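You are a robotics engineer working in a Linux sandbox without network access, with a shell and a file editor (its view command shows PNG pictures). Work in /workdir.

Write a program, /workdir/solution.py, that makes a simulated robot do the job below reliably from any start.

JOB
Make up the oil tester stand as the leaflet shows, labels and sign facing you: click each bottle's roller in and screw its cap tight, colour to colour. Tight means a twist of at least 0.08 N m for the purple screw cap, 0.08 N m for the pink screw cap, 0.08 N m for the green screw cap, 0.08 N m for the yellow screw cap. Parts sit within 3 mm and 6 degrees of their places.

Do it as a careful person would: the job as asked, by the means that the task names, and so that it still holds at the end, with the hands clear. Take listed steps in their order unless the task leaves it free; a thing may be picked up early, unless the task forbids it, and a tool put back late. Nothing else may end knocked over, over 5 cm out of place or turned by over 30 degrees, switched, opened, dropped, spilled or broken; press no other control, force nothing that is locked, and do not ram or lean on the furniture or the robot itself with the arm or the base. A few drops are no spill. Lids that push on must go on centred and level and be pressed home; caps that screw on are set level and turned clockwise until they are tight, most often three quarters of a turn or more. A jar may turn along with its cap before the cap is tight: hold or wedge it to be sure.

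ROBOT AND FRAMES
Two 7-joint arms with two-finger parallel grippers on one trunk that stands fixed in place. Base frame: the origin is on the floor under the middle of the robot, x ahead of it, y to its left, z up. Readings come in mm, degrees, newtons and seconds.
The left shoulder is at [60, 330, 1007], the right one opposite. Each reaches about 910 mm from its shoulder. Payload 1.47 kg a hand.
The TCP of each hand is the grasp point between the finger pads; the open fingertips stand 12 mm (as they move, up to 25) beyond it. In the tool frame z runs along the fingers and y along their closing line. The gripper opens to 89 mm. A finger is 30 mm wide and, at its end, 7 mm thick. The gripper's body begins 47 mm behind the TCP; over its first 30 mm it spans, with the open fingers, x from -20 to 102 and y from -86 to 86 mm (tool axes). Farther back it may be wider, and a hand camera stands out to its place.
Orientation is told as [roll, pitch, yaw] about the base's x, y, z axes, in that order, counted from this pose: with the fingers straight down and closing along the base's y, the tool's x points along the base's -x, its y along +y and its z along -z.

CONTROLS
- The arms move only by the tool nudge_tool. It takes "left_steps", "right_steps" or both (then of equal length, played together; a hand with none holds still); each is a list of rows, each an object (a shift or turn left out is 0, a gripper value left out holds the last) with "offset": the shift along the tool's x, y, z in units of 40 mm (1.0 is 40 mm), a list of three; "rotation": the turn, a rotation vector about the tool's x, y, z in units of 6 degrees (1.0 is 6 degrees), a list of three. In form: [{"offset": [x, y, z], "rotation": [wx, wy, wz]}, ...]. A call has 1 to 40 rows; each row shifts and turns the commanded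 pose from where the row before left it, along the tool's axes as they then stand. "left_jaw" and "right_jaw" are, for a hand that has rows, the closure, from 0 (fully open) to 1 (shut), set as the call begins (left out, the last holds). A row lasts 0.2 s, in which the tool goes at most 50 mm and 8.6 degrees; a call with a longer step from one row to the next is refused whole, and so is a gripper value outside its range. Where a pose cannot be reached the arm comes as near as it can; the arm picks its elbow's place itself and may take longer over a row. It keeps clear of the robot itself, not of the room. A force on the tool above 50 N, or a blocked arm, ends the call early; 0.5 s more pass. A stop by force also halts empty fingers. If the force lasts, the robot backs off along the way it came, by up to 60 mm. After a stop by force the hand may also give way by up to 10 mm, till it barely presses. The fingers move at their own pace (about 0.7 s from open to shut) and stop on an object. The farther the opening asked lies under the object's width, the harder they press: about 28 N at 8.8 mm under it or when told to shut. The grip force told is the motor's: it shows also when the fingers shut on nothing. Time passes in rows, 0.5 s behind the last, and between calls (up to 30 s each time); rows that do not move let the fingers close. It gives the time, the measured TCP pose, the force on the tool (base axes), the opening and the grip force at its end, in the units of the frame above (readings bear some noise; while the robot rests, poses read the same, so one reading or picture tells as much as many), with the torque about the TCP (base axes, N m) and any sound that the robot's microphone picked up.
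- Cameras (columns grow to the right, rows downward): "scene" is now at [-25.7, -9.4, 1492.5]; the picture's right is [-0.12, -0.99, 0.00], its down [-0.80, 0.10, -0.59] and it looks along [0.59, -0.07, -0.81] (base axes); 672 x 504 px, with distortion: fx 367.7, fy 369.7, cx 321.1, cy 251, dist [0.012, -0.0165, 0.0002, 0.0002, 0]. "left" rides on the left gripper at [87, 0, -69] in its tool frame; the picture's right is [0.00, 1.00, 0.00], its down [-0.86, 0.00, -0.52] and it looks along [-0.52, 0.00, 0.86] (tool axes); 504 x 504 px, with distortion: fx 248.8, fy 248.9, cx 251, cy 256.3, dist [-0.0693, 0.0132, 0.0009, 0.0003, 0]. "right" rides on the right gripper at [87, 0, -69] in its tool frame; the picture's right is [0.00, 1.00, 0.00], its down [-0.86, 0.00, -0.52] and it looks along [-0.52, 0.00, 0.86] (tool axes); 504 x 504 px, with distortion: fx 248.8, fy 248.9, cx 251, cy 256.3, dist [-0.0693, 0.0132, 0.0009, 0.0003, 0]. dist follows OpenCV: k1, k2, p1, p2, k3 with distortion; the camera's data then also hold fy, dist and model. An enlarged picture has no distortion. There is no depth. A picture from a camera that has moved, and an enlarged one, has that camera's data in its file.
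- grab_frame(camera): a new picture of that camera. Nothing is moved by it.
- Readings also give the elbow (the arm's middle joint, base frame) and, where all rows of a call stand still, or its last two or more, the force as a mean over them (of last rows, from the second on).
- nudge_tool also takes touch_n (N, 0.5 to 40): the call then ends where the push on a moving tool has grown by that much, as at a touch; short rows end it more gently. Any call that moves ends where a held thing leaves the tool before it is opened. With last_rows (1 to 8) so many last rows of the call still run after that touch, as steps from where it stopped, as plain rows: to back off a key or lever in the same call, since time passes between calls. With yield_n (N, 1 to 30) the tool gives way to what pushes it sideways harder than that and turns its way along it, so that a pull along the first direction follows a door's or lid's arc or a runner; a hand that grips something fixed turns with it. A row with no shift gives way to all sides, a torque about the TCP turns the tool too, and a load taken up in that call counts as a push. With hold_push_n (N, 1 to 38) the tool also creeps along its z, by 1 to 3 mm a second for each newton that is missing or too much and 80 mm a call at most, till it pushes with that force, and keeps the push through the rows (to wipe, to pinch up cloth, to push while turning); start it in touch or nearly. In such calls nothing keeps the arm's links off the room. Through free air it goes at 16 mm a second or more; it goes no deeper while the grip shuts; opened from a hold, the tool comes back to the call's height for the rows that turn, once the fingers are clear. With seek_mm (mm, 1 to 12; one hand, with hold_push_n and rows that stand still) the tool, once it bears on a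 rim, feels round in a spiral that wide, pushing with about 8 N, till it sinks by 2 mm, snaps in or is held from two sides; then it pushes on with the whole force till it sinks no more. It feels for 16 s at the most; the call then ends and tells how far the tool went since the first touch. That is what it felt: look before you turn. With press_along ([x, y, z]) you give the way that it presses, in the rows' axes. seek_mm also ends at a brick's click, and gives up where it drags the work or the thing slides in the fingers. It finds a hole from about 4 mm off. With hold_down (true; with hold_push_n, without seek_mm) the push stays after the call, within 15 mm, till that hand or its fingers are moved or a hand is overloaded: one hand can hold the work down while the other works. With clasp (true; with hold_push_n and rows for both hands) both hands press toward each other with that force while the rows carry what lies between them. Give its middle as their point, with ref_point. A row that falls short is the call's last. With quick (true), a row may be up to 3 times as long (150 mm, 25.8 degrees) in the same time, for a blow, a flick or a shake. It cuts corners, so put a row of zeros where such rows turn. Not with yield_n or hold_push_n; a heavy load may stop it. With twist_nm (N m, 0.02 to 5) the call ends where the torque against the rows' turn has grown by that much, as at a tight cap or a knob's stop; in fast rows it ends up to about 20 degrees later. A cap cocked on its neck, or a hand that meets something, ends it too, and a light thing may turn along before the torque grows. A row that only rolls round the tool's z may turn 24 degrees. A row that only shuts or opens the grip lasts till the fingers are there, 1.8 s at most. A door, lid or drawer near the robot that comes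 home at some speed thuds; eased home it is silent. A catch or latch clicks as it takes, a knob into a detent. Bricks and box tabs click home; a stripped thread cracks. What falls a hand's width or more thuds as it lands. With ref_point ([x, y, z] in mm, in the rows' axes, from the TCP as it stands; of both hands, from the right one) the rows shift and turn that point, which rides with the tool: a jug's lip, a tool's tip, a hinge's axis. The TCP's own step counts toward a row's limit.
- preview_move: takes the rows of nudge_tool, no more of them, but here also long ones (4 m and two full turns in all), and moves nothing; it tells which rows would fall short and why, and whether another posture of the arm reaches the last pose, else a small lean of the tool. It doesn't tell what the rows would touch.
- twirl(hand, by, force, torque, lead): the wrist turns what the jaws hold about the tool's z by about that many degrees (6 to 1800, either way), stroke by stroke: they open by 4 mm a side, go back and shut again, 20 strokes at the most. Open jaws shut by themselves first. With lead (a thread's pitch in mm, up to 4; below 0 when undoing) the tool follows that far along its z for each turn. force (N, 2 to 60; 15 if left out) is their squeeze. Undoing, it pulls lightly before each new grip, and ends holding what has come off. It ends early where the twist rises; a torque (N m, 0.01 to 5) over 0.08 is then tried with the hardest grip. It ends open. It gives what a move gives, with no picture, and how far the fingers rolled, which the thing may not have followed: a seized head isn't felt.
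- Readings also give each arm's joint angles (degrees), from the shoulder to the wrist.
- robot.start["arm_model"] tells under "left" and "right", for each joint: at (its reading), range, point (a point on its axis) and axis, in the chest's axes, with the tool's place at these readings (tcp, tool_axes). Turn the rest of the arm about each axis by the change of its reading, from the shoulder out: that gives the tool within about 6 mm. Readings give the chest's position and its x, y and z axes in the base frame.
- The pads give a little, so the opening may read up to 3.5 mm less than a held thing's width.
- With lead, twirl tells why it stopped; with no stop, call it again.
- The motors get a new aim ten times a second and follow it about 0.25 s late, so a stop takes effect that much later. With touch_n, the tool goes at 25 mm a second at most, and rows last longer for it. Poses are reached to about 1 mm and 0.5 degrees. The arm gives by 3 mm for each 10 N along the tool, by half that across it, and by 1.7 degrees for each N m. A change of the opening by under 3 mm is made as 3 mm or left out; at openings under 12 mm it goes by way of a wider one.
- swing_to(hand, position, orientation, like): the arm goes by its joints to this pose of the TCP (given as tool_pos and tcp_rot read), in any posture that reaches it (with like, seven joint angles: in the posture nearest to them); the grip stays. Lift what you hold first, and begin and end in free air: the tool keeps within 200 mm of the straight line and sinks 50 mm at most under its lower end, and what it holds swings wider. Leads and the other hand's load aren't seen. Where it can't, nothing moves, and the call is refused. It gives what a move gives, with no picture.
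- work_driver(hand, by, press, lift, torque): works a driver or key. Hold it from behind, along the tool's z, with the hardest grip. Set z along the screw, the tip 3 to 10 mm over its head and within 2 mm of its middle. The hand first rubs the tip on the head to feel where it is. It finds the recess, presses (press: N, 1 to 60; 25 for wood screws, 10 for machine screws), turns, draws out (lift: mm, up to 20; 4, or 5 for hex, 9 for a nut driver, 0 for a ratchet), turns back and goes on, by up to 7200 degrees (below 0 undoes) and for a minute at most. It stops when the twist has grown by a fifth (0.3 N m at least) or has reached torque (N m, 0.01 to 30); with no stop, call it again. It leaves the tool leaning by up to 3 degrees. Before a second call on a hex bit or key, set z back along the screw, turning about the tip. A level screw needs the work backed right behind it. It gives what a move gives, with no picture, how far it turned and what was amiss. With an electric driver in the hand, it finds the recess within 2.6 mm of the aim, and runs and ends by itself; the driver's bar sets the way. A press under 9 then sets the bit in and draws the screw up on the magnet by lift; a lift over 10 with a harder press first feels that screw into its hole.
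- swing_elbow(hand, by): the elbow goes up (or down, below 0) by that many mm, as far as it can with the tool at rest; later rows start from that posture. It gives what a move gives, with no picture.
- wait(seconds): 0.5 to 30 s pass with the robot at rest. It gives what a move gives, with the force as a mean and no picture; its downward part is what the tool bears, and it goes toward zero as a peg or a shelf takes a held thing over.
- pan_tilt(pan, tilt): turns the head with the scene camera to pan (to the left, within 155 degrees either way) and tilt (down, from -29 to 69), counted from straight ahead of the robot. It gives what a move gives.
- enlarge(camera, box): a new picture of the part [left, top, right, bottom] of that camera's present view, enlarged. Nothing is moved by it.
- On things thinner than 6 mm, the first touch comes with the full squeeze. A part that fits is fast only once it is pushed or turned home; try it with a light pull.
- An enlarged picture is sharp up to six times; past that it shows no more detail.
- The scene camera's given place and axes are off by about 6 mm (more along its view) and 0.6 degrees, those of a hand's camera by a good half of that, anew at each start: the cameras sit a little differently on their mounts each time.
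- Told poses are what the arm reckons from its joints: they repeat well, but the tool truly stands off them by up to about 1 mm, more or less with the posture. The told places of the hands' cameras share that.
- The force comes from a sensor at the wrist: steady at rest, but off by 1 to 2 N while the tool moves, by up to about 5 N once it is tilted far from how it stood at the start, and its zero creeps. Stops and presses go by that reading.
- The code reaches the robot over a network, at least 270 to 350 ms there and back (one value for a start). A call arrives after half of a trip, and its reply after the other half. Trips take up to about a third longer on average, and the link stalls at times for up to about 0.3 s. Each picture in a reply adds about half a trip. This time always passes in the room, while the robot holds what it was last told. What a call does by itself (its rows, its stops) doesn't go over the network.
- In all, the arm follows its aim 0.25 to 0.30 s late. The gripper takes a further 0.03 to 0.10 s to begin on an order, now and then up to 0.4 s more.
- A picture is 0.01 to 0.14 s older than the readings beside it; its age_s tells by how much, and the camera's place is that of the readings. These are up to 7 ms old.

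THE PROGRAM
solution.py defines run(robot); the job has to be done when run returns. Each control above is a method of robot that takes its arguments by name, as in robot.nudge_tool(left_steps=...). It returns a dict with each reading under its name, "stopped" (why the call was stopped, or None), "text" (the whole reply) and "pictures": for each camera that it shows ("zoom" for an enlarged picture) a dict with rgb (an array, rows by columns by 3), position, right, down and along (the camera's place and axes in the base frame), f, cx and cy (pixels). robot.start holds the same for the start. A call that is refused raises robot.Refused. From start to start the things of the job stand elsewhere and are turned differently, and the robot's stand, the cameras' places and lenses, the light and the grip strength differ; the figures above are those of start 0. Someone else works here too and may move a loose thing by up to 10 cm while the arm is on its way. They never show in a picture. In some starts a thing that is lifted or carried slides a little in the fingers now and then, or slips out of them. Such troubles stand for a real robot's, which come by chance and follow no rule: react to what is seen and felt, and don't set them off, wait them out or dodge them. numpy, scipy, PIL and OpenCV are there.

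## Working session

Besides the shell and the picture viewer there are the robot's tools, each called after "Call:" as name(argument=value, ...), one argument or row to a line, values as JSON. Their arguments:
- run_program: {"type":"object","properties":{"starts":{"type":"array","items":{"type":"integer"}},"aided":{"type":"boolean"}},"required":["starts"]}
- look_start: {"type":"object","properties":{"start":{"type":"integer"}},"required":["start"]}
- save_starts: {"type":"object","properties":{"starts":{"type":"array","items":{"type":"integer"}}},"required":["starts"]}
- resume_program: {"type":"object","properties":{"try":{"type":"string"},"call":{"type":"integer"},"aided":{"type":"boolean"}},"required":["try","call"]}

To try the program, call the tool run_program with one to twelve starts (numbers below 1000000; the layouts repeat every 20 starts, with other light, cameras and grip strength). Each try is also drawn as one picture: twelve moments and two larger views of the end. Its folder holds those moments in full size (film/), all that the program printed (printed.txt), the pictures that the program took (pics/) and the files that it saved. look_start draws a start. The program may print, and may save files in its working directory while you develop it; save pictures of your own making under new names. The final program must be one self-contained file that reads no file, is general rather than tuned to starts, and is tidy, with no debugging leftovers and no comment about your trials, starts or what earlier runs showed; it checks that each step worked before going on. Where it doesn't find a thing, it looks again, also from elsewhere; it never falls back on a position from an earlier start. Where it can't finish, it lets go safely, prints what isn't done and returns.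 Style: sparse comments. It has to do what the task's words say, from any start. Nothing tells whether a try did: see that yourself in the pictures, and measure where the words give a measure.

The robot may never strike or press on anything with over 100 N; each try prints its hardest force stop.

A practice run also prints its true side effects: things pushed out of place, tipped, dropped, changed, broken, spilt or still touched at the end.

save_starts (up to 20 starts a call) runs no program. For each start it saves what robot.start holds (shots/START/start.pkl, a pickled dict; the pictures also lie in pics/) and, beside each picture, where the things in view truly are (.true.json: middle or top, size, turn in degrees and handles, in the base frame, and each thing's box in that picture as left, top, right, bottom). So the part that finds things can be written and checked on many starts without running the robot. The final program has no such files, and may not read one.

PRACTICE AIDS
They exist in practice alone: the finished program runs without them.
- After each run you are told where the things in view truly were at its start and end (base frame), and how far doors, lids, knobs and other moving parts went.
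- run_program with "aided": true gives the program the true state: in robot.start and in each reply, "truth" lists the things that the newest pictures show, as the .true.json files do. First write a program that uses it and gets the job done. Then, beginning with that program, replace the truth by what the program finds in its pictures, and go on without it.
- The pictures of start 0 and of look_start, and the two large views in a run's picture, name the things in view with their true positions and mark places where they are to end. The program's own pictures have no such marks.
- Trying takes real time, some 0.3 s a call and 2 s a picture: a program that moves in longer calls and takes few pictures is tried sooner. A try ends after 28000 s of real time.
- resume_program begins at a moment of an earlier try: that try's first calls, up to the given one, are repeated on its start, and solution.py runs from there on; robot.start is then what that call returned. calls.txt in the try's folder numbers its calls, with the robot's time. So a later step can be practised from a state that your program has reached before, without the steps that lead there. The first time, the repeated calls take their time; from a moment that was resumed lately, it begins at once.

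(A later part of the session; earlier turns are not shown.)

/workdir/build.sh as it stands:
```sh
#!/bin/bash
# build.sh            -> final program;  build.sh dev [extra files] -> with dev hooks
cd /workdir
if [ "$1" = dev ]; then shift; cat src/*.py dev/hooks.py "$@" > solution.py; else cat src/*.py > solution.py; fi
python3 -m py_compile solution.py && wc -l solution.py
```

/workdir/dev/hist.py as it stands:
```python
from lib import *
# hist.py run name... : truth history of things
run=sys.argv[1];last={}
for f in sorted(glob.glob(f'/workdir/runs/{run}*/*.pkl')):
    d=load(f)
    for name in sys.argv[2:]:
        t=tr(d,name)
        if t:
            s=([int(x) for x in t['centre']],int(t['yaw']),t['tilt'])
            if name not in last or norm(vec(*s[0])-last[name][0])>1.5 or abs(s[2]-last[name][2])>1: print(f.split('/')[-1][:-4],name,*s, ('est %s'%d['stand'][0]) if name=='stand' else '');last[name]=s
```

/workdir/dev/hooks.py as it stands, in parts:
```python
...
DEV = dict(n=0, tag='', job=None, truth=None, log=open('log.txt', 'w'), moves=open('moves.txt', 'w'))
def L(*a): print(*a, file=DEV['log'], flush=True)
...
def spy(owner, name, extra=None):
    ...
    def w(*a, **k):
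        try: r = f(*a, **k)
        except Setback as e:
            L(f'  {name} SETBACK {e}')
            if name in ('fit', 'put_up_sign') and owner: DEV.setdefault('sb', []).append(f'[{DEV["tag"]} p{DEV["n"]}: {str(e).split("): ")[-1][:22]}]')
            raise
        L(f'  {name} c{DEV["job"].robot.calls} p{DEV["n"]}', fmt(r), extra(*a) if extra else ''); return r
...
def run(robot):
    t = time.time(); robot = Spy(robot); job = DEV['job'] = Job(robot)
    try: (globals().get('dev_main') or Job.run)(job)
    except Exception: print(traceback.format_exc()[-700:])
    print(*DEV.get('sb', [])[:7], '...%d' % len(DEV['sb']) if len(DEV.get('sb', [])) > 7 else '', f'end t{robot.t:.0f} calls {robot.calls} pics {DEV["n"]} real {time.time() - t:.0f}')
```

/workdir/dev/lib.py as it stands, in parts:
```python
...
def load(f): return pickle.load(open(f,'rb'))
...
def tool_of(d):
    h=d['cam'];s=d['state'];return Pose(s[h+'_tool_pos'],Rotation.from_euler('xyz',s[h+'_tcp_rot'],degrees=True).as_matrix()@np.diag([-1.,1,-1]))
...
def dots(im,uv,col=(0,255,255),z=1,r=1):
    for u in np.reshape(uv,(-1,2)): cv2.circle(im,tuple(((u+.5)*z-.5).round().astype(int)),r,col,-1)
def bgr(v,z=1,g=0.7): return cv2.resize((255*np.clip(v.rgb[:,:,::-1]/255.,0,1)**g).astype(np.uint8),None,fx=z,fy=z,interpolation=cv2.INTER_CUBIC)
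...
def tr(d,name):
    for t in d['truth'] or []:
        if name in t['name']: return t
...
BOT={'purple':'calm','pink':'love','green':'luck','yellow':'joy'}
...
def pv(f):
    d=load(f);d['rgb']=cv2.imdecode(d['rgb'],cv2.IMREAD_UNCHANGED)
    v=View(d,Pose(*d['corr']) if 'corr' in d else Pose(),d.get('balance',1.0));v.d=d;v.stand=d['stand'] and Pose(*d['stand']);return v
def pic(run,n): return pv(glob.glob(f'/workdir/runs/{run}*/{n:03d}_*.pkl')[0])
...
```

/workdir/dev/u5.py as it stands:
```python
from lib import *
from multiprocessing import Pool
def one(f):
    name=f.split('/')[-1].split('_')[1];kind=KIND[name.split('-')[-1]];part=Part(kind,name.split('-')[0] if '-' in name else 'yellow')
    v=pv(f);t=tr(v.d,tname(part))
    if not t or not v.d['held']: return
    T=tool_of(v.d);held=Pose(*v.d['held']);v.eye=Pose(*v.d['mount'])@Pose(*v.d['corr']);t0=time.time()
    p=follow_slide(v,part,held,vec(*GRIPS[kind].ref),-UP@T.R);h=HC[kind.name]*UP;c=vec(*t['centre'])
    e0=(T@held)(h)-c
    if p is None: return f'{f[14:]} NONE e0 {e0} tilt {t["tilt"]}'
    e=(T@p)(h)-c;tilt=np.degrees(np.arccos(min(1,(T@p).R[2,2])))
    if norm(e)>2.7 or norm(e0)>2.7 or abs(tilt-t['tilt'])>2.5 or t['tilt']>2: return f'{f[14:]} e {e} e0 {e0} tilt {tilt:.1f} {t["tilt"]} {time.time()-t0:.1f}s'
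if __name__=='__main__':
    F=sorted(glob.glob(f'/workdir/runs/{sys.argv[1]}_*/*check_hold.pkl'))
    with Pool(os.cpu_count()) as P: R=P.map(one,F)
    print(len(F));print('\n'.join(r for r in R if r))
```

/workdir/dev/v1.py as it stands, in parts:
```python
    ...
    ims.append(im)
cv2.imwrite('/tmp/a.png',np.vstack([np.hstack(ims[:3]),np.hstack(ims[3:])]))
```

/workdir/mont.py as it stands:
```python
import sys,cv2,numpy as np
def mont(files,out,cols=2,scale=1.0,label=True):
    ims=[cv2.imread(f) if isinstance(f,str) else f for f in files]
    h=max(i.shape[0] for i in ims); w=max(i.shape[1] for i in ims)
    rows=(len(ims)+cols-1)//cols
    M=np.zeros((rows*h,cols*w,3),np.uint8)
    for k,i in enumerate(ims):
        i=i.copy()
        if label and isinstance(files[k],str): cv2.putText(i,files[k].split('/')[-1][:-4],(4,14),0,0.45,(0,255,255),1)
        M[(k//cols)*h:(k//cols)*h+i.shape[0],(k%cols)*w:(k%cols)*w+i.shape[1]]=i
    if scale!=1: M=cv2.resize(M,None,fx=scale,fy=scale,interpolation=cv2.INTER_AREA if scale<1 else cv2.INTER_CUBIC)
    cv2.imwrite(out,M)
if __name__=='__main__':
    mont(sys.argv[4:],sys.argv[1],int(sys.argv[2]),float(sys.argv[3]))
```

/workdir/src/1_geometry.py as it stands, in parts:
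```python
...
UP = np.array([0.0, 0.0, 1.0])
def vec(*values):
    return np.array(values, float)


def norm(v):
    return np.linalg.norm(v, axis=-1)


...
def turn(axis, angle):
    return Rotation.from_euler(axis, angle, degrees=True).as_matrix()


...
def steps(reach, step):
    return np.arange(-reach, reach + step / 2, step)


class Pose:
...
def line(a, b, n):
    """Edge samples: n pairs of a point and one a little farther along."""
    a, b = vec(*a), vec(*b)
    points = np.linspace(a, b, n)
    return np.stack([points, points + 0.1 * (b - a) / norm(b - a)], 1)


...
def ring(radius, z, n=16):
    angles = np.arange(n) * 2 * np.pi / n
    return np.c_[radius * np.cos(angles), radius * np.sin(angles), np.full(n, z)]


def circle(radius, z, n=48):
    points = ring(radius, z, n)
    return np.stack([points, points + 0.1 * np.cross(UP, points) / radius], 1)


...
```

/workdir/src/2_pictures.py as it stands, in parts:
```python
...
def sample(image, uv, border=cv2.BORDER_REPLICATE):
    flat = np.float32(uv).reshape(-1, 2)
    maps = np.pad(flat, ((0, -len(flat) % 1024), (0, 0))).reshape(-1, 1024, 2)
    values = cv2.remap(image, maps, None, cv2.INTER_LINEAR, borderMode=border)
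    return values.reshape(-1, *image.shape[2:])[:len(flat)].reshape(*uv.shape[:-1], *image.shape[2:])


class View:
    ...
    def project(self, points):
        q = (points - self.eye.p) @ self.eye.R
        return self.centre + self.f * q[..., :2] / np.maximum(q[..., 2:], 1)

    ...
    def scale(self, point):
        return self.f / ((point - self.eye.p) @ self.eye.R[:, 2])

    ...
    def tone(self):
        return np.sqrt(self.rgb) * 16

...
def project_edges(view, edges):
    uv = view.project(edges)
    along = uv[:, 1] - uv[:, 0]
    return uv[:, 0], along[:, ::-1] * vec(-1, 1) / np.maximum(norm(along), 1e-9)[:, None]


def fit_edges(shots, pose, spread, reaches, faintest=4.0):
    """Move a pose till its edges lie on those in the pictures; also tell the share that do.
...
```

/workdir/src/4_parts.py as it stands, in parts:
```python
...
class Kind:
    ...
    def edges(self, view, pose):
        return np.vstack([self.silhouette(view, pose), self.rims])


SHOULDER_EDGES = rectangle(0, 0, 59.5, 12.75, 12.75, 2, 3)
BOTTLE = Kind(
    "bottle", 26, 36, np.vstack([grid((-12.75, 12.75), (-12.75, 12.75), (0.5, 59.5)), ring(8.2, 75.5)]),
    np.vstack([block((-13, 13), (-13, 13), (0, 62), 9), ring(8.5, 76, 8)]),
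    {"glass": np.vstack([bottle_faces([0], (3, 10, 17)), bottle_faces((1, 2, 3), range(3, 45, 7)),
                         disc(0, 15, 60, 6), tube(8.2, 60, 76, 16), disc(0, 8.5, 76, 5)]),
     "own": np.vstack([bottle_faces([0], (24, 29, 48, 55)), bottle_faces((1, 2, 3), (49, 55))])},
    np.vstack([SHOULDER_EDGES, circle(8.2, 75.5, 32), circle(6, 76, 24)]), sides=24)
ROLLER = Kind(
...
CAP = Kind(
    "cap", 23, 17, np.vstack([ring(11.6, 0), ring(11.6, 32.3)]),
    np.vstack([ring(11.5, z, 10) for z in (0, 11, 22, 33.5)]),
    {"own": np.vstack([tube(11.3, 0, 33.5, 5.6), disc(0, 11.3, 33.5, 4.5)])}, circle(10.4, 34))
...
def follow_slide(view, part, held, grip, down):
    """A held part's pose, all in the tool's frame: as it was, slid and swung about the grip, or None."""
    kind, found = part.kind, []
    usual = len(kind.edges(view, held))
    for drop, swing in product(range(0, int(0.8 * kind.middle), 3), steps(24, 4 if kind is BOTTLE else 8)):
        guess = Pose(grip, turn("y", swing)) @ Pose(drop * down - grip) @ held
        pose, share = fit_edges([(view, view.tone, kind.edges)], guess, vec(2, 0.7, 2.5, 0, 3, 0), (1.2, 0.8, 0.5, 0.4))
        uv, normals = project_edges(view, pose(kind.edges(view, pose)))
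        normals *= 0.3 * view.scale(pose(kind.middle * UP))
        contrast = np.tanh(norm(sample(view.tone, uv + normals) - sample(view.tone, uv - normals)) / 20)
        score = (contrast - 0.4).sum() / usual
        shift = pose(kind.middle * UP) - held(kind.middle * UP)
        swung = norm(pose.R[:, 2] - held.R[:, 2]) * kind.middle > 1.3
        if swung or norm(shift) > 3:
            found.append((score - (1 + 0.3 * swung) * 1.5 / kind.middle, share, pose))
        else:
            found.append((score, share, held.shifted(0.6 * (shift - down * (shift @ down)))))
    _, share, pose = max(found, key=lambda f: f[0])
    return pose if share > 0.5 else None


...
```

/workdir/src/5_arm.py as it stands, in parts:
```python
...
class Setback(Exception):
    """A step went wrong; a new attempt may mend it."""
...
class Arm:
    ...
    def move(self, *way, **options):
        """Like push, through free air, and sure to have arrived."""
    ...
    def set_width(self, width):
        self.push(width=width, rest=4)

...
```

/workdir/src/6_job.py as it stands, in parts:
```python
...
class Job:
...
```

```bash
cd /workdir/runs && grep -A16 -m1 '== purple bottle' 034_start33/log.txt | cut -c1-200; grep 'purple-bottle' 034_start33/moves.txt | cut -c1-140 | sed -n 8,24p; echo;  grep -A16 -m1 '== yellow bottle' 034_start27/log.txt | cut -c1-150; cd ../dev; python3 hist.py 034_start27 joy holder | head -30;  python3 hist.py 034_start31 holder; python3 hist.py 034_start33 calm
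```

```text
== purple bottle t 70.6 stand P[736.8  10.1 778.5] yaw-0.1 axis[ 0.   0.  57.3]
  survey c44 p17   {'grB': [732, 220, 749], 'yeB': [735, 295, 749], 'siS': [809, 255, 751], 'piC': [665, 220, 749], 'grC': [665, 290, 749], 'puR': [602, 225, 753], 'yeR': [602, 280, 753], 'puB': [732,
  find_label c44 p17 P[ 731.8 -199.9  748.5] yaw19.0 axis[ 0.   0.  57.3] 
  locate c44 p17 P[ 731.8 -199.9  748.5] yaw19.0 axis[ 0.   0.  57.3] 
  choose c44 p17 plan right h48 pick[19. 31.] place[-0.1 31. ] spot[718.8 125.3 758.5] open40 
  pinpoint c46 p18 P[ 731.4 -200.1  748.5] yaw14.0 axis[-0.  -0.  57.3] 
  is_there c46 p18 True 
  follow_slide c55 p19 P[-25.7  -0.   71. ] yaw0.0 axis[ 19.9  -0.  -53.7] exp P[-24.7  -0.   53.1] yaw-0.0 axis[ 29.5   0.  -49.1]
  sight_place c56 p20 [718.7 125.7 758.5] 
  seat SETBACK the right arm can't reach
  fit SETBACK the right arm can't reach
   c63 t123 r [731.4, -200.5, 825.8] [0.1, 20.3, -166.0] F [0.0, 0.0, 0.3] w 26.0 stopped in row 10 (right hand): the force on the tool changed by as mu 
== purple bottle t 133.1 stand P[736.6  10.2 778.5] yaw-0.1 axis[ 0.   0.  57.3]
  survey c72 p22   {'grB': [732, 220, 749], 'yeB': [735, 295, 749], 'siS': [809, 255, 751], 'piC': [665, 220, 749], 'grC': [665, 290, 749], 'puR': [602, 225, 753], 'yeR': [602, 280, 753], 'piB': [735,
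  find_label c72 p22 P[ 732.8 -201.3  748.5] yaw15.0 axis[ 0.   0.  57.3] 
  locate c72 p22 P[ 732.8 -201.3  748.5] yaw15.0 axis[ 0.   0.  57.3] 
  choose c72 p22 plan right h48 pick[15. 31.] place[-0.1 31. ] spot[718.9 125.8 758.5] open40 
c49 r purple-bottle settle<take<fit [ 725.3 -201.1  855.2] [14 31  0] S487 J [ 11  32   1 106   6  12  -9] E [ 255 -293 1229] w 40.4
c50 r purple-bottle settle<take<fit [ 725.1 -201.9  854.9] [14 31  0] S487 J [ 10  32   1 106   6  12  -9] E [ 255 -293 1229] w 40.4
c51 r purple-bottle lower<take<fit [ 725.3 -201.6  806.3] [14 31  0] S487 J [ 10  37   2 106   6   6  -9] E [ 276 -291 1208] w 40.4
c52 r purple-bottle set_width<close_on<take<fit [ 725.3 -201.6  806.6] [14 31  0] S487 J [ 10  37   2 106   6   6  -9] E [ 276 -291 1208] w 
c53 r purple-bottle move<rise<fit [ 725.1 -202.2  822.5] [14 31  0] S486 J [ 10  35   1 106   6   8  -9] E [ 269 -292 1216] w 26.0
c54 r purple-bottle move<travel<fit [677.5 124.6 863.5] [ 0 31  0] S601 J [ 56  54 -25  67  -2  38  46] E [ 228 -124 1140] w 26.0
c57 r purple-bottle move<seat<fit [709.  124.2 863.7] [ 0 22  0] S648 J [ 41  78 -18  16   4  68  40] E [ 294 -147 1019] w 26.0
c58 r purple-bottle move<seat<fit [708.5 123.6 862.8] [ 0 22  0] S649 J [ 42  76 -18  21   4  67  39] E [ 292 -145 1031] w 26.0
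c59 r purple-bottle move<travel<set_down<back_out [ 732.1 -200.5  848.7] [14 20  0] S530 J [15 36 -5 94  8 30 -8] E [ 269 -278 1213] w 26.0
c60 r purple-bottle settle<set_down<back_out<<module> [ 731.3 -199.3  848.6] [14 20  0] S529 J [15 36 -5 94  8 30 -8] E [ 268 -278 1213] w 2
c61 r purple-bottle settle<set_down<back_out<<module> [ 729.9 -200.4  847.8] [14 20  0] S527 J [15 36 -5 94  8 30 -8] E [ 268 -278 1214] w 2
c62 r purple-bottle settle<set_down<back_out<<module> [ 731.  -200.5  847.5] [14 20  0] S529 J [15 36 -5 94  8 30 -8] E [ 269 -278 1213] w 2
c63 r purple-bottle lower<set_down<back_out<<module> [ 731.4 -200.5  825.8] [14 20  0] S527 J [15 38 -5 94  8 27 -9] E [ 276 -277 1205] w 26
c64 r purple-bottle set_width<let_go<set_down<back_out [ 731.4 -200.5  825.8] [14 20  0] S527 J [15 38 -5 94  8 28 -9] E [ 276 -277 1205] w 
c65 r purple-bottle move<rise<set_down<back_out [ 731.  -200.1  885.4] [14 20  0] S533 J [15 33 -5 93  7 35 -8] E [ 257 -281 1225] w 40.0
c66 r purple-bottle set_width<let_go<back_out<<module> [ 731.1 -200.2  885.4] [14 20  0] S533 J [15 33 -5 92  7 35 -8] E [ 257 -281 1225] w 
c67 r purple-bottle park<back_out<<module><_run_code [ 560.7 -329.9  999.7] [ 0 15  0] S419 J [ 13  -6 -12 123  -2  48   1] E [  82 -336 130

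== yellow bottle t 231.2 stand P[737.1   9.4 778.8] yaw-0.0 axis[ 0.  -0.  57.3]
  survey c133 p36   {'yeB': [735, 294, 749], 'siS': [810, 255, 751], 'piC': [665, 219, 749], 'grC': [665, 289, 749], 'puR': [602, 224, 753], 'yeR': [6
  find_label c133 p36 P[735.1 294.4 748.8] yaw28.0 axis[ 0.   0.  57.3] 
  locate c133 p36 P[735.1 294.4 748.8] yaw28.0 axis[ 0.   0.  57.3] 
  choose c133 p36 plan left h48 pick[28. 31.] place[-0.2 31. ] spot[719.3 -49.9 758.8] open40 
  pinpoint c135 p37 P[735.6 294.7 748.8] yaw27.1 axis[-0.   0.  57.3] 
  is_there c135 p37 True 
  follow_slide c145 p38 P[-19.2  -0.1  54.9] yaw0.0 axis[ 24.4  -0.  -51.8] exp P[-24.7   0.   53.1] yaw-0.0 axis[ 29.5  -0.  -49.1]
  sight_place c146 p39 [719.  -49.3 758.8] 
   c151 t277 l [713.7, -49.8, 835.5] [0.0, 25.3, -179.9] F [-0.7, 0.5, 0.8] w 26.0 stopped in row 8 (left hand): the force on the tool changed by as m
  follow_slide c153 p40 P[-18.9  -0.1  55.1] yaw0.0 axis[ 24.4  -0.  -51.8] exp P[-19.2  -0.1  54.9] yaw0.0 axis[ 24.4  -0.  -51.8]
   c157 t285 l [713.3, -49.7, 835.7] [0.0, 25.3, -179.9] F [-0.7, 0.3, 0.5] w 26.0 stopped in row 6 (left hand): the force on the tool changed by as m
  follow_slide c159 p41 P[-18.7  -0.1  55.2] yaw0.0 axis[ 24.4  -0.  -51.8] exp P[-18.9  -0.1  55.1] yaw0.0 axis[ 24.4  -0.  -51.8]
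   c163 t293 l [714.3, -49.9, 835.5] [0.0, 25.3, -179.9] F [-0.6, 0.5, 0.3] w 26.0 stopped in row 6 (left hand): the force on the tool changed by as m
  follow_slide c165 p42 P[-18.8  -0.1  55.1] yaw0.0 axis[ 24.4  -0.  -51.8] exp P[-18.7  -0.1  55.2] yaw0.0 axis[ 24.4  -0.  -51.8]
   c170 t302 l [713.9, -48.2, 835.5] [0.0, 25.3, -179.9] F [-0.8, 0.3, 0.7] w 26.0 stopped in row 6 (left hand): the force on the tool changed by as m
  follow_slide c172 p43 P[-18.9  -0.1  55.1] yaw0.0 axis[ 24.4  -0.  -51.8] exp P[-18.8  -0.1  55.1] yaw0.0 axis[ 24.4  -0.  -51.8]
001__sight_stand joy [735, 295, 787] -63 0 
001__sight_stand holder [802, -235, 788] 0 0 
038_yellow-bottle_check_hold joy [687, -49, 846] -90 0 
040_yellow-bottle_check_hold joy [716, -50, 816] -90 6 
043_yellow-bottle_check_hold joy [716, -48, 817] -90 6 
045_yellow-bottle_check_hold joy [714, -50, 817] -90 6 
046_yellow-bottle_check_hold joy [713, -51, 817] -90 9 
048_yellow-bottle_check_hold joy [715, -49, 816] -90 9 
050_yellow-bottle_check_hold joy [714, -46, 817] -90 9 
051_yellow-bottle_check_hold joy [711, -47, 817] -90 9 
052_yellow-bottle_check_hold joy [710, -50, 817] -90 9 
054_yellow-bottle_check_hold joy [712, -52, 817] -90 9 
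055_yellow-bottle_check_hold joy [715, -51, 817] -90 9 
056_yellow-bottle_survey joy [725, 289, 787] -63 0 
059_yellow-bottle_check_hold joy [687, -49, 844] -90 0 
061_yellow-bottle_inspect joy [719, -50, 797] -90 0 
120_yellow-cap_inspect joy [721, -50, 797] -92 0 
127_holder_check_hold holder [726, -138, 847] 75 0 
129_holder_inspect holder [735, -109, 804] 75 0 
001__sight_stand holder [802, -235, 788] 0 0 
097_holder_check_hold holder [723, -138, 847] 75 0 
099_holder_inspect holder [731, -107, 804] 75 0 
001__sight_stand calm [732, -200, 787] -76 0 
019_purple-bottle_check_hold calm [685, 125, 826] -90 12 
021_purple-bottle_survey calm [733, -201, 787] -76 0 
024_purple-bottle_check_hold calm [687, 125, 846] -90 0 
026_purple-bottle_inspect calm [719, 126, 797] -90 0 
081_pink-cap_inspect calm [721, 125, 797] -92 0 
```

```bash
cd /workdir/dev; python3 u5.py 034 | cut -c1-150 | grep -v 'start27/0[45]' | head -40; for d in ../runs/034*; do echo $(basename $d) $(grep -A80 '== sign' $d/log.txt | grep fit_sign | tail -n +3 | sed 's/.*axis\[ *\([-0-9.]*\).*/\1/' | tr '\n' ' '); done
```

```text
221
034_start20/051_pink-roller_check_hold.pkl e [ 0.11 -0.5   0.22] e0 [-0.7  -0.83  0.22] tilt 0.2 3 0.2s
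034_start21/049_pink-roller_check_hold.pkl e [ 0.1   1.19 -0.18] e0 [-0.5   0.67 -0.18] tilt 0.3 3 0.2s
034_start27/038_yellow-bottle_check_hold.pkl e [ 3.06 -0.31 -0.39] e0 [ 1.25 -0.41 -1.5 ] tilt 5.7 0 1.0s
034_start31/073_pink-cap_check_hold.pkl e [-1.69 -1.33 -1.  ] e0 [-2.68 -2.1  -1.  ] tilt 0.1 1 0.2s
034_start33/019_purple-bottle_check_hold.pkl e [-0.29 -0.37  0.71] e0 [-1.46 -0.41 17.17] tilt 10.3 12 1.0s
034_start37/073_pink-cap_check_hold.pkl e [ 0.12 -0.1  -3.19] e0 [ 0.22 -0.06 -3.19] tilt 0.1 4 0.2s
034_start20 -5.2 -1.6
034_start21 -5.1 -1.7 -1.4
034_start24 -5. -1.5
034_start25 -5.1 -1.7 -1.6
034_start26 -5. -1.7 -1.5
034_start27 -5.1 -1.9 -1.8
034_start31 -4.8 -2.2 -2.1 -2.
034_start32 -5. -1.7
034_start33 -4.9 -2. -1.5
034_start34 -4.9 -1.4
034_start35 -5. -1.3
034_start37 -5.3 -1.5
```

```bash
cd /workdir/dev && cat > v2.py <<'E'
from lib import *
ims=[]
for run,n in (('034_start27',38),('033_start2',25),('034_start33',19)):
    v=pic(run,n);d=v.d;T=tool_of(d);v.eye=Pose(*d['mount'])@Pose(*d['corr']);held=Pose(*d['held']);kind=BOTTLE;grip=vec(0,0,12);down=-UP@T.R;R=[]
    usual=len(kind.edges(v,held))
    for drop, swing in product(range(0, int(0.8 * kind.middle), 3), steps(24,4)):
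        guess = Pose(grip, turn("y", swing)) @ Pose(drop * down - grip) @ held
        pose, share = fit_edges([(v, v.tone, kind.edges)], guess, vec(2, 0.7, 2.5, 0, 3, 0), (1.2, 0.8, 0.5, 0.4))
        uv, normals = project_edges(v, pose(kind.edges(v, pose)))
        normals *= 0.3 * v.scale(pose(kind.middle * UP))
        contrast = (np.tanh(norm(sample(v.tone, uv + normals) - sample(v.tone, uv - normals)) / 20)-.4).sum()/usual
        R.append((contrast,share,drop,swing,pose))
    R.sort(key=lambda r:-r[0])
    for r in R[:4]+[r for r in R if r[2:4]==(0,0)]: print(n,'%.3f %.2f'%r[:2],r[2:4],(T@r[4]).R[:,2]*57.3,(T@r[4])(38*UP))
    im=bgr(v,1,.5);h=R[0][4];dots(im,v.project(h(BOTTLE.edges(v,h))[:,0]));h=[r for r in R if r[2:4]==(0,0)][0][4];dots(im,v.project(h(BOTTLE.edges(v,h))[:,0]),(255,0,0));ims.append(im)
cv2.imwrite('/tmp/a.png',np.hstack(ims))
E
python3 v2.py
```

```text
38 0.373 0.68 (0, np.float64(8.0)) [-5.65  0.07 57.02] [690.06 -49.31 845.61]
38 0.371 0.68 (3, np.float64(8.0)) [-5.67  0.07 57.02] [690.04 -49.32 845.53]
38 0.359 0.64 (0, np.float64(4.0)) [-2.15  0.08 57.26] [688.51 -49.31 845.82]
38 0.347 0.69 (3, np.float64(12.0)) [-8.64  0.06 56.64] [691.33 -49.32 845.14]
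38 0.282 0.57 (0, np.float64(0.0)) [ 1.14  0.09 57.29] [687.52 -49.33 845.3 ]
25 0.407 0.68 (0, np.float64(4.0)) [-2.5   0.25 57.24] [688.24  66.19 844.88]
25 0.384 0.68 (3, np.float64(4.0)) [-2.47  0.25 57.25] [688.22  66.18 844.65]
25 0.361 0.69 (3, np.float64(8.0)) [-6.05  0.25 56.98] [689.79  66.19 844.49]
25 0.349 0.70 (0, np.float64(0.0)) [ 0.4   0.26 57.3 ] [686.92  66.17 844.58]
25 0.349 0.70 (0, np.float64(0.0)) [ 0.4   0.26 57.3 ] [686.92  66.17 844.58]
19 0.388 0.77 (9, np.float64(8.0)) [-10.22   0.02  56.38] [684.71 124.63 826.71]
19 0.372 0.71 (6, np.float64(8.0)) [-10.4    0.02  56.35] [684.58 124.62 826.54]
19 0.368 0.71 (9, np.float64(12.0)) [-12.76   0.02  55.86] [685.89 124.6  826.8 ]
19 0.363 0.71 (6, np.float64(12.0)) [-12.89   0.02  55.83] [685.8  124.59 826.65]
19 -0.082 0.28 (0, np.float64(0.0)) [ 0.11 -0.   57.3 ] [683.76 124.69 843.55]
```

View /tmp/a.png

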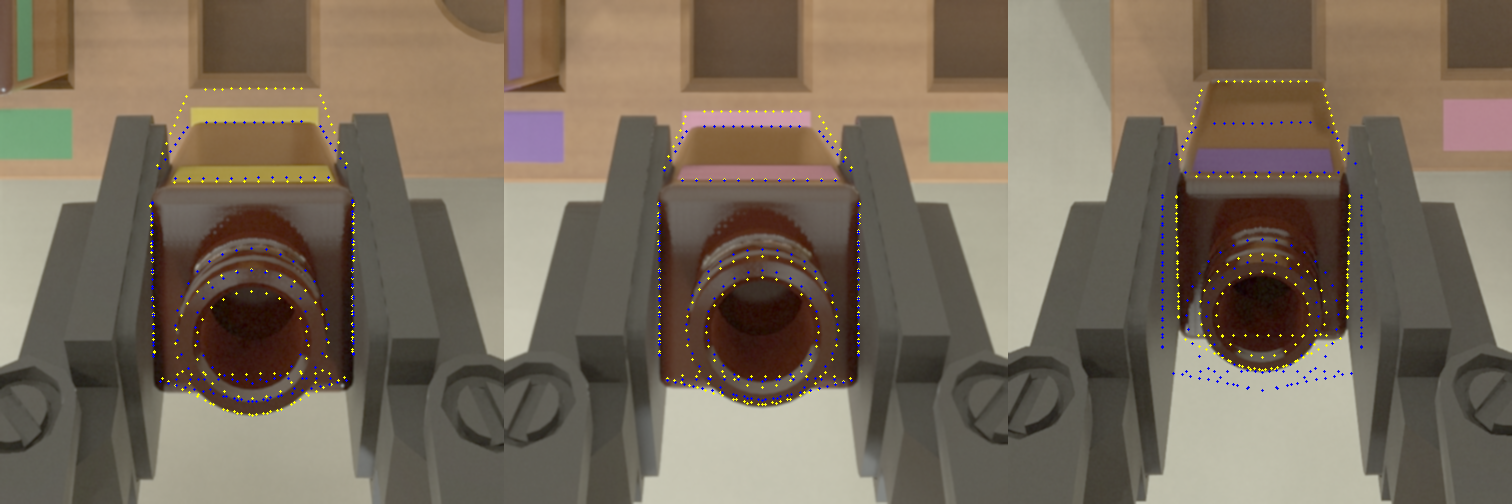

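```bash
cd /workdir/dev && cat > v3.py <<'E'
from lib import *
acc={};n=0
for f in sorted(glob.glob('/workdir/runs/03[34]_*/*bottle_check_hold.pkl')):
    d=load(f);held=Pose(*d['held'])
    if norm(held.p-vec(-24.7,0,53.1))>.3: continue
    v=pv(f);name=f.split('/')[-1].split('_')[1].split('-')[0];t=tr(v.d,BOT[name]);T=tool_of(v.d)
    if not t or t['tilt']>0 or abs((T@held)(38*UP)[2]-t['centre'][2])>1.2: continue
    v.eye=Pose(*d['mount'])@Pose(*d['corr']);n+=1
    g=v.tone.mean(2);g=np.hypot(cv2.Sobel(g,-1,1,0),cv2.Sobel(g,-1,0,1))
    a=np.arange(-20,20,.08)
    for k,P in (('face',np.stack(np.broadcast_arrays(13.,-a[None],(np.linspace(-15,85,500))[:,None]),-1)),('z60',np.stack(np.broadcast_arrays(-a[:,None],-a[None],60.),-1)),('z76',np.stack(np.broadcast_arrays(-a[:,None],-a[None],76.),-1))):
        uv=v.project(held(P));acc.setdefault(k,[]).append((sample(v.tone,uv),sample(g,uv)))
print(n)
top=[];bot=[]
for k in acc:
    im=np.mean([x[0] for x in acc[k]],0)[:,:,::-1];g=np.median([x[1] for x in acc[k]],0)
    im=np.uint8(np.clip(im*1.3,0,255)).copy();g=cv2.cvtColor(np.uint8(np.clip(g*5,0,255)),cv2.COLOR_GRAY2BGR)
    col=np.median([x[1] for x in acc[k]],0)[:,235:265].mean(1);row=np.median([x[1] for x in acc[k]],0)[235:265].mean(0)
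    pk=lambda c,ax:[(round(float(ax[i]),1),int(c[i])) for i in range(3,497) if c[i]==c[i-3:i+4].max() and c[i]>10]
    print(k,'col',pk(col,np.linspace(-15,85,500) if k=='face' else -a));print('  row',pk(row,-a))
    top.append(im);bot.append(g)
cv2.imwrite('/tmp/a.png',np.vstack([np.hstack(top),np.hstack(bot)]))
E
python3 v3.py
```

```text
52
face col [(-0.2, 31), (3.6, 36), (43.7, 10), (44.9, 12), (46.7, 13), (55.3, 18), (56.1, 18), (58.5, 32), (60.4, 30), (63.0, 18), (65.6, 12), (71.4, 29), (76.2, 21), (77.0, 20), (79.8, 18), (81.4, 18)]
  row [(16.9, 23), (13.5, 111), (11.8, 41), (8.6, 10), (-11.9, 33), (-13.4, 74), (-16.7, 10)]
z60 col [(15.3, 13), (13.2, 31), (12.4, 18), (10.8, 27), (9.8, 27), (6.2, 51), (5.4, 61), (4.8, 59), (4.2, 55), (3.0, 26), (1.9, 25), (-0.1, 14), (-1.0, 12), (-2.6, 21), (-3.8, 18), (-4.6, 18), (-5.1, 18), (-5.4, 18), (-6.0, 20), (-6.6, 19), (-7.8, 17), (-8.3, 17), (-9.2, 16), (-9.8, 16), (-10.3, 16), (-11.4, 19), (-12.5, 21), (-12.8, 18), (-14.1, 19), (-14.6, 18), (-15.0, 13)]
  row [(16.6, 32), (14.1, 45), (12.7, 79), (11.2, 25), (7.8, 44), (5.3, 19), (4.2, 23), (3.7, 21), (2.2, 16), (1.7, 16), (0.9, 15), (0.1, 16), (-0.6, 15), (-1.6, 16), (-2.4, 17), (-4.2, 21), (-5.1, 18), (-7.8, 43), (-9.7, 10), (-11.2, 30), (-12.6, 131), (-14.0, 17), (-16.4, 15)]
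z76 col [(16.2, 29), (13.8, 29), (13.0, 21), (12.2, 17), (10.2, 47), (9.6, 58), (9.1, 71), (8.6, 64), (6.5, 24), (6.1, 26), (4.2, 14), (2.9, 20), (2.4, 19), (1.2, 18), (0.5, 18), (-0.1, 20), (-1.2, 17), (-1.6, 17), (-2.4, 16), (-3.0, 16), (-3.4, 16), (-3.9, 16), (-5.0, 22), (-5.9, 13), (-6.2, 15), (-6.6, 18), (-7.6, 23)]
  row [(14.9, 42), (14.0, 13), (12.5, 42), (10.6, 48), (9.9, 22), (8.0, 21), (6.4, 42), (5.6, 27), (4.1, 16), (3.1, 19), (2.6, 19), (2.0, 19), (1.3, 18), (0.8, 18), (0.2, 18), (-0.2, 18), (-1.0, 18), (-1.4, 18), (-1.9, 19), (-2.5, 18), (-3.1, 18), (-3.4, 18), (-4.5, 17), (-5.4, 20), (-6.2, 31), (-7.8, 28), (-9.5, 24), (-10.8, 60), (-12.5, 15), (-14.6, 17)]
```

View /tmp/a.png

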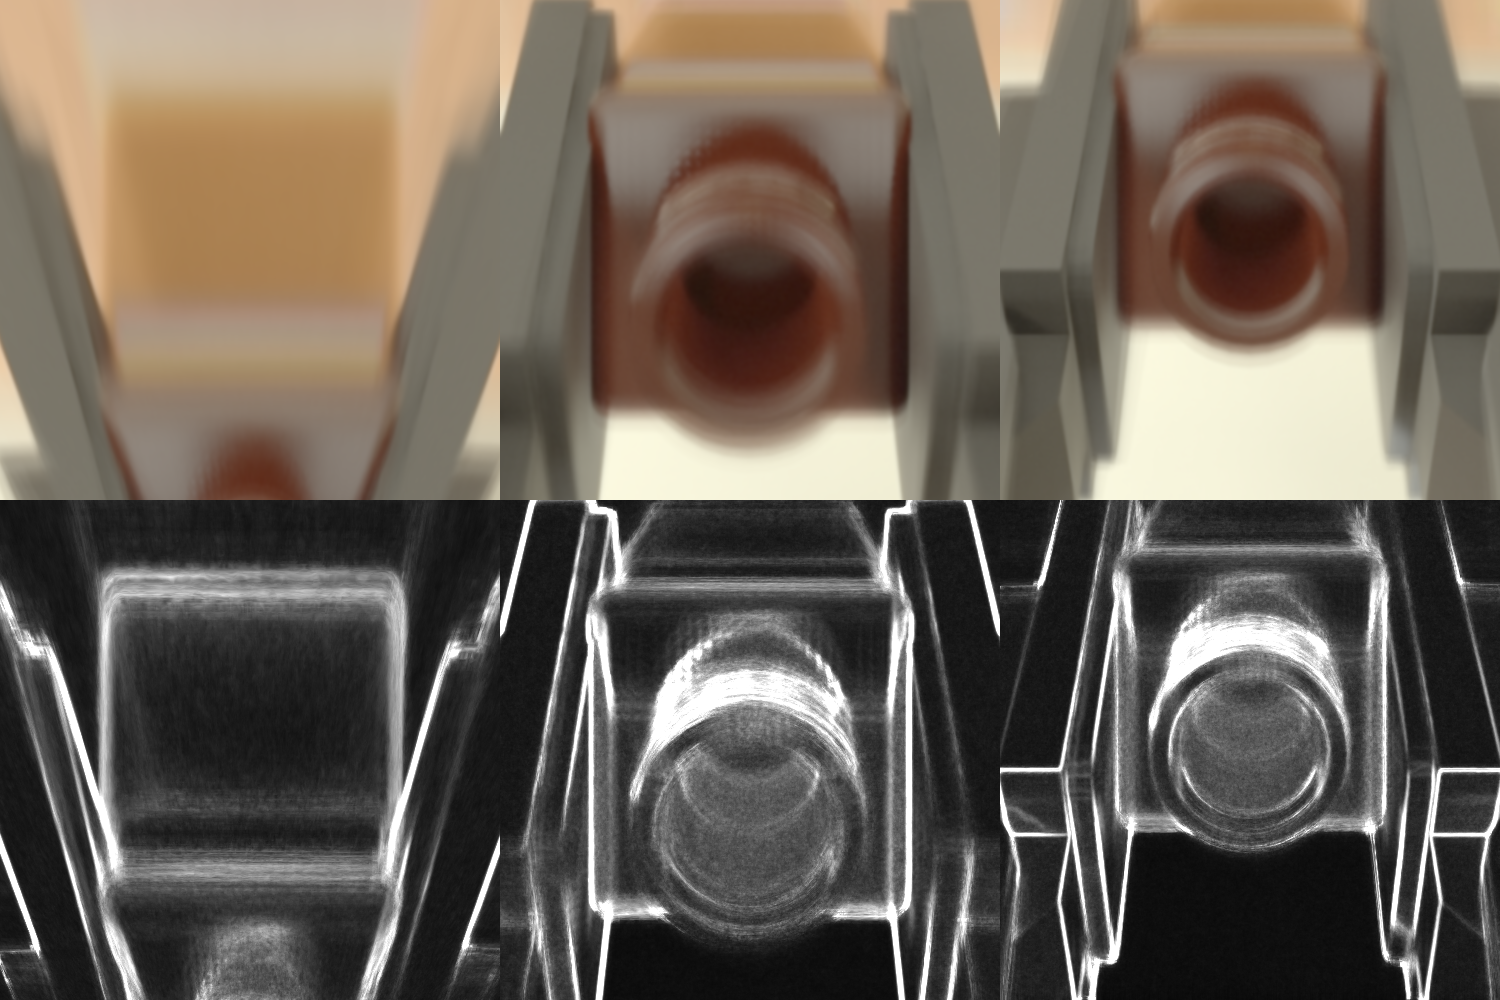

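```bash
cd /workdir && python3 - <<'E'
p='src/4_parts.py';s=open(p).read()
s=s.replace("np.vstack([SHOULDER_EDGES, circle(8.2, 75.5, 32), circle(6, 76, 24)])","np.vstack([SHOULDER_EDGES, circle(7.9, 76, 32), circle(6.3, 76, 24), line((13, -10, 45), (13, 10, 45), 10)])")
s=s.replace("(0.5, 59.5)), ring(8.2, 75.5)])","(1, 59.5)), ring(8, 76)])")
s=s.replace("""        if swung or norm(shift) > 3:
            found.append((score - (1 + 0.3 * swung) * 1.5 / kind.middle, share, pose))
""","""        dropped = shift @ down > 2.5
        if swung or norm(shift) > 3:
            found.append((score - (1.5 + 0.4 * swung + 3 * (not dropped)) / kind.middle, share, pose))
""")
open(p,'w').write(s)
E
cd dev; time python3 u5.py '03[1234]' | cut -c1-150 | grep -v -E 'start27/0(4|5)|start8/04[3-9]|start8/050_g|032_start2/1[01]'
```

```text
491
031_start0/028_pink-bottle_check_hold.pkl e [-0.18  0.81 -0.64] e0 [-1.37  0.7  15.2 ] tilt 5.0 5 0.9s
031_start16/043_purple-roller_check_hold.pkl e [-0.43 -0.51  0.23] e0 [-0.83 -0.52  0.23] tilt 0.5 3 0.2s
031_start2/112_purple-cap_check_hold.pkl e [-0.48  0.36 -0.7 ] e0 [-0.42  0.66 -0.7 ] tilt 0.1 4 0.2s
031_start8/050_yellow-bottle_check_hold.pkl e [-0.15  0.55 -0.2 ] e0 [0.27 0.52 4.84] tilt 1.1 1 0.9s
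031_start9/025_pink-bottle_check_hold.pkl e [-0.37  0.44 -0.48] e0 [-0.71  0.42  3.19] tilt 0.4 0 0.8s
031_start9/138_purple-cap_check_hold.pkl e [ 0.73  0.12 -1.51] e0 [ 0.88  0.92 -1.51] tilt 0.3 3 0.2s
032_start2/019_purple-bottle_check_hold.pkl e [-0.04  0.09 -0.62] e0 [-0.27  0.12  4.42] tilt 0.5 0 0.9s
032_start2/026_pink-bottle_check_hold.pkl e [ 0.12 -0.05 -0.12] e0 [0.7  0.01 6.67] tilt 0.4 1 0.9s
033_start0/044_purple-roller_check_hold.pkl e [ 0.15 -0.16  0.32] e0 [-0.22  0.08  0.32] tilt 0.4 6 0.3s
033_start3/037_yellow-bottle_check_hold.pkl e [-1.36 -0.94 -2.3 ] e0 [-1.65 -1.03 -2.3 ] tilt 0.2 0 1.1s
033_start3/073_pink-cap_check_hold.pkl e [-1.85 -0.89 -1.1 ] e0 [-2.71 -1.67 -1.1 ] tilt 0.1 0 0.2s
033_start8/033_green-bottle_check_hold.pkl e [0.1  0.48 0.26] e0 [-0.65  0.47 14.7 ] tilt 3.2 3 1.1s
033_start8/035_green-bottle_check_hold.pkl e [-0.49  0.45 -0.61] e0 [-0.34  0.46 -0.61] tilt 0.1 3 0.9s
033_start8/036_green-bottle_check_hold.pkl e [-0.4   0.29  0.09] e0 [-0.06  0.29  0.09] tilt 0.1 3 0.9s
033_start8/037_green-bottle_check_hold.pkl e [-0.95  0.44 -0.61] e0 [-0.48  0.44 -0.61] tilt 0.1 3 0.9s
033_start8/038_green-bottle_check_hold.pkl e [-0.76  0.04 -0.32] e0 [-0.26  0.04 -0.32] tilt 0.2 3 0.8s
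033_start8/039_green-bottle_check_hold.pkl e [-0.06  1.    0.09] e0 [0.38 0.99 0.09] tilt 0.1 3 0.8s
033_start8/040_green-bottle_check_hold.pkl e [-0.09  0.79  1.19] e0 [0.44 0.78 1.19] tilt 0.1 3 0.9s
033_start8/041_green-bottle_check_hold.pkl e [-0.6   0.4  -0.02] e0 [-0.03  0.39 -0.02] tilt 0.3 3 1.0s
033_start8/042_green-bottle_check_hold.pkl e [-0.44  0.09 -0.11] e0 [ 0.15  0.09 -0.11] tilt 0.1 3 0.9s
033_start8/084_yellow-roller_check_hold.pkl e [ 0.53  0.03 -0.07] e0 [ 0.69 -0.26 -0.07] tilt 0.3 3 0.2s
034_start20/051_pink-roller_check_hold.pkl e [ 0.11 -0.5   0.22] e0 [-0.7  -0.83  0.22] tilt 0.2 3 0.2s
034_start21/049_pink-roller_check_hold.pkl e [ 0.1   1.19 -0.18] e0 [-0.5   0.67 -0.18] tilt 0.3 3 0.2s
034_start31/073_pink-cap_check_hold.pkl e [-1.69 -1.33 -1.  ] e0 [-2.68 -2.1  -1.  ] tilt 0.1 1 0.2s
034_start33/019_purple-bottle_check_hold.pkl e [-0.48 -0.38  0.21] e0 [-1.46 -0.41 17.17] tilt 10.7 12 0.9s
034_start37/073_pink-cap_check_hold.pkl e [ 0.12 -0.1  -3.19] e0 [ 0.22 -0.06 -3.19] tilt 0.1 4 0.3s
real	2m8.101s
user	4m2.714s
sys	0m0.227s
```

```bash
cd /workdir/runs; grep -H -B2 'left the tool' 03*/log.txt | grep -v SETBACK | grep -E '   c' | cut -c1-200 | head; grep -l 'left the' 0*/printed.txt; grep -h -o 'left the tool.\{0,100\}' 0*/*.txt | sort | uniq -c | head -5; grep -H SETBACK 031*/log.txt 032*/log.txt | grep -E ' (fit|put_up_sign) ' | cut -c1-140 | uniq -c
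```

```text
031_start9/log.txt:   c153 t266 l [727.6, 284.4, 924.1] [-0.1, 30.8, -153.8] F [0.4, 0.7, 0.4] w 0.0 stopped in row 5 (left hand): the held thing left the tool; the comman 
031_start9/log.txt:   c743 t1410 l [799.9, 237.3, 914.7] [-16.6, 43.9, 78.6] F [0.2, -0.2, 0.2] w 0.0 stopped in row 9 (left hand): the held thing left the tool; the comman 
032_start2/log.txt:   c434 t827 l [730.1, 291.1, 901.9] [-0.3, 22.9, -153.3] F [-0.8, -0.6, -0.2] w 0.0 stopped in row 4 (left hand): the held thing left the tool; the comman 
012_start0/printed.txt
013_start0/printed.txt
027_start0/printed.txt
027_start8/printed.txt
028_start13/printed.txt
      1 left the tool; from ([732.0, -200.0, 787.0], -76.0, 0) to ([679.0, -213.0, 762.0], -79.0, 90)
      1 left the tool; from ([732.0, -200.0, 787.0], -76.0, 0) to ([759.0, -248.0, 762.0], 139.0, 90)
      1 left the tool; from ([802.0, -235.0, 788.0], 0.0, 0) to ([795.0, -224.0, 788.0], 33.0, 0)
      3 left the tool; the comman 
      1 left the tool; the commanded p 
      8 031_start0/log.txt:  fit SETBACK the left arm can't reach
      1 031_start13/log.txt:  fit SETBACK the right arm can't reach
      5 031_start13/log.txt:  fit SETBACK stopped in row 7 (right hand): the arm was blocked (forearm on something outside); the commanded pose is n
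      2 031_start13/log.txt:  fit SETBACK it isn't to be seen
      8 031_start13/log.txt:  fit SETBACK the right arm can't reach
      1 031_start13/log.txt:  fit SETBACK stopped in row 7 (right hand): the arm was blocked (upper arm on something outside); the commanded pose is
      1 031_start13/log.txt:  fit SETBACK stopped in row 7 (right hand): the arm was blocked; the commanded pose is now the measured one
      6 031_start13/log.txt:  fit SETBACK stopped in row 7 (right hand): the arm was blocked (forearm on something outside); the commanded pose is n
      1 031_start13/log.txt:  put_up_sign SETBACK stopped in row 6 (right hand): the arm was blocked (forearm on something outside); the commanded p
      1 031_start13/log.txt:  put_up_sign SETBACK stopped in row 8 (right hand): the arm was blocked; the commanded pose is now the measured one
      6 031_start13/log.txt:  put_up_sign SETBACK it isn't to be seen
      1 031_start16/log.txt:  fit SETBACK the right arm can't reach
      5 031_start16/log.txt:  fit SETBACK stopped in row 7 (right hand): the arm was blocked (forearm on something outside); the commanded pose is n
      1 031_start16/log.txt:  fit SETBACK stopped in row 8 (right hand): the arm was blocked (forearm on something outside); the commanded pose is n
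      1 031_start16/log.txt:  fit SETBACK it isn't to be seen
      8 031_start16/log.txt:  fit SETBACK the right arm can't reach
      1 031_start16/log.txt:  fit SETBACK stopped in row 6 (right hand): the arm was blocked (upper arm on something outside); the commanded pose is
      3 031_start16/log.txt:  fit SETBACK stopped in row 7 (right hand): the arm was blocked (upper arm on something outside); the commanded pose is
      4 031_start16/log.txt:  fit SETBACK stopped in row 7 (right hand): the arm was blocked (forearm on something outside); the commanded pose is n
      1 031_start16/log.txt:  put_up_sign SETBACK stopped in row 5 (right hand): the arm was blocked; the commanded pose is now the measured one
      2 031_start16/log.txt:  put_up_sign SETBACK stopped in row 7 (right hand): the arm was blocked (forearm on something outside); the commanded p
      1 031_start16/log.txt:  put_up_sign SETBACK stopped in row 8 (right hand): the arm was blocked (forearm on something outside); the commanded p
      4 031_start16/log.txt:  put_up_sign SETBACK it isn't to be seen
      1 031_start2/log.txt:  fit SETBACK the right arm can't reach
      4 031_start2/log.txt:  fit SETBACK stopped in row 7 (right hand): the arm was blocked (forearm on something outside); the commanded pose is no
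      1 031_start2/log.txt:  fit SETBACK stopped in row 8 (right hand): the arm was blocked; the commanded pose is now the measured one
      2 031_start2/log.txt:  fit SETBACK it isn't to be seen
      8 031_start2/log.txt:  fit SETBACK the right arm can't reach
      2 031_start2/log.txt:  fit SETBACK stopped in row 7 (right hand): the arm was blocked (upper arm on something outside); the commanded pose is 
      5 031_start2/log.txt:  fit SETBACK stopped in row 7 (right hand): the arm was blocked (forearm on something outside); the commanded pose is no
      1 031_start2/log.txt:  fit SETBACK stopped in row 8 (right hand): the arm was blocked (forearm on something outside); the commanded pose is no
      1 031_start2/log.txt:  put_up_sign SETBACK stopped in row 8 (right hand): the arm was blocked; the commanded pose is now the measured one
      7 031_start2/log.txt:  put_up_sign SETBACK it isn't to be seen
      1 031_start8/log.txt:  fit SETBACK it won't go in
      1 031_start8/log.txt:  fit SETBACK the right arm can't reach
      4 031_start8/log.txt:  fit SETBACK stopped in row 7 (right hand): the arm was blocked (forearm on something outside); the commanded pose is no
      1 031_start8/log.txt:  fit SETBACK stopped in row 8 (right hand): the arm was blocked (forearm on something outside); the commanded pose is no
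      2 031_start8/log.txt:  fit SETBACK it isn't to be seen
      2 031_start8/log.txt:  fit SETBACK the right arm can't reach
      1 031_start8/log.txt:  fit SETBACK the grip missed
      5 031_start8/log.txt:  fit SETBACK the right arm can't reach
      3 031_start8/log.txt:  fit SETBACK stopped in row 7 (right hand): the arm was blocked (upper arm on something outside); the commanded pose is 
      5 031_start8/log.txt:  fit SETBACK stopped in row 7 (right hand): the arm was blocked (forearm on something outside); the commanded pose is no
      1 031_start8/log.txt:  put_up_sign SETBACK stopped in row 8 (right hand): the arm was blocked; the commanded pose is now the measured one
      7 031_start8/log.txt:  put_up_sign SETBACK it isn't to be seen
      1 031_start9/log.txt:  fit SETBACK stopped in row 5 (left hand): the held thing left the tool; the commanded pose is now the measured one
      6 031_start9/log.txt:  fit SETBACK the left arm can't reach
      1 031_start9/log.txt:  fit SETBACK the right arm can't reach
      1 031_start9/log.txt:  fit SETBACK stopped in row 7 (right hand): the arm was blocked (upper arm on something outside); the commanded pose is 
      3 031_start9/log.txt:  fit SETBACK stopped in row 7 (right hand): the arm was blocked (forearm on something outside); the commanded pose is no
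      1 031_start9/log.txt:  fit SETBACK stopped in row 7 (right hand): the arm was blocked; the commanded pose is now the measured one
      2 031_start9/log.txt:  fit SETBACK stopped in row 7 (right hand): the arm was blocked (forearm on something outside); the commanded pose is no
      8 031_start9/log.txt:  fit SETBACK the right arm can't reach
      1 031_start9/log.txt:  put_up_sign SETBACK stopped in row 9 (left hand): the held thing left the tool; the commanded pose is now the measured 
      1 031_start9/log.txt:  put_up_sign SETBACK the grip missed
     10 032_start2/log.txt:  fit SETBACK it found no seat
      1 032_start2/log.txt:  fit SETBACK stopped in row 4 (left hand): the held thing left the tool; the commanded pose is now the measured one
      1 032_start2/log.txt:  fit SETBACK it has moved
      1 032_start2/log.txt:  fit SETBACK the fingers met something
      2 032_start2/log.txt:  fit SETBACK it won't go in
      1 032_start2/log.txt:  fit SETBACK the grip missed
      4 032_start2/log.txt:  fit SETBACK it found no seat
```

```bash
cd /workdir && cat > dev/sab.py <<'E'

# ======== dev: drop parts on purpose to exercise the recovery
SAB = dict(bottle=0.65, holder=0.8, cap=0.2, roller=0, sign=0)
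_travel = Job.travel
def travel(self, arm, point, angles, part=None, **options):
    import sys
    rng = DEV.setdefault('rng', np.random.default_rng(int(abs(self.robot.start['pictures']['scene']['position'][0]) * 1000)))
    if self.held and sys._getframe(1).f_code.co_name in ('fit', 'put_up_sign') and part not in DEV.setdefault('dropped', set()):
        DEV['dropped'].add(part)
        if rng.random() < SAB[part.kind.name]:
            up = rng.uniform(25, 95) if part.kind is not CAP else rng.uniform(15, 50)
            share = rng.uniform(0, 0.2) * (up > 70)
            a = arm.angles + (0, rng.uniform(-12, 12), rng.uniform(-12, 12))
            arm.move((arm.point + up * UP, None), (arm.point + up * UP + share * (point - arm.point) * (1, 1, 0), a))
            arm.set_width(arm.width + 14); arm.set_width(0)
            L('  SABOTAGE', part, 'up %.0f' % up)
            raise Setback('DROP')
    return _travel(self, arm, point, angles, part, **options)
Job.travel = travel
E
sed -i "s/\[:7\], '...%d' % len(DEV\['sb'\]) if len(DEV.get('sb', \[\])) > 7/[:7], '...%d' % len(DEV['sb']) if len(DEV.get('sb', [])) > 7/" dev/hooks.py
python3 - <<'E'
p='/workdir/dev/hooks.py';s=open(p).read()
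s=s.replace("if name in ('fit', 'put_up_sign') and owner:","if name in ('fit', 'put_up_sign') and owner and str(e) != 'DROP':")
open(p,'w').write(s)
E
./build.sh dev dev/sab.py
```

```text
1516 solution.py
```

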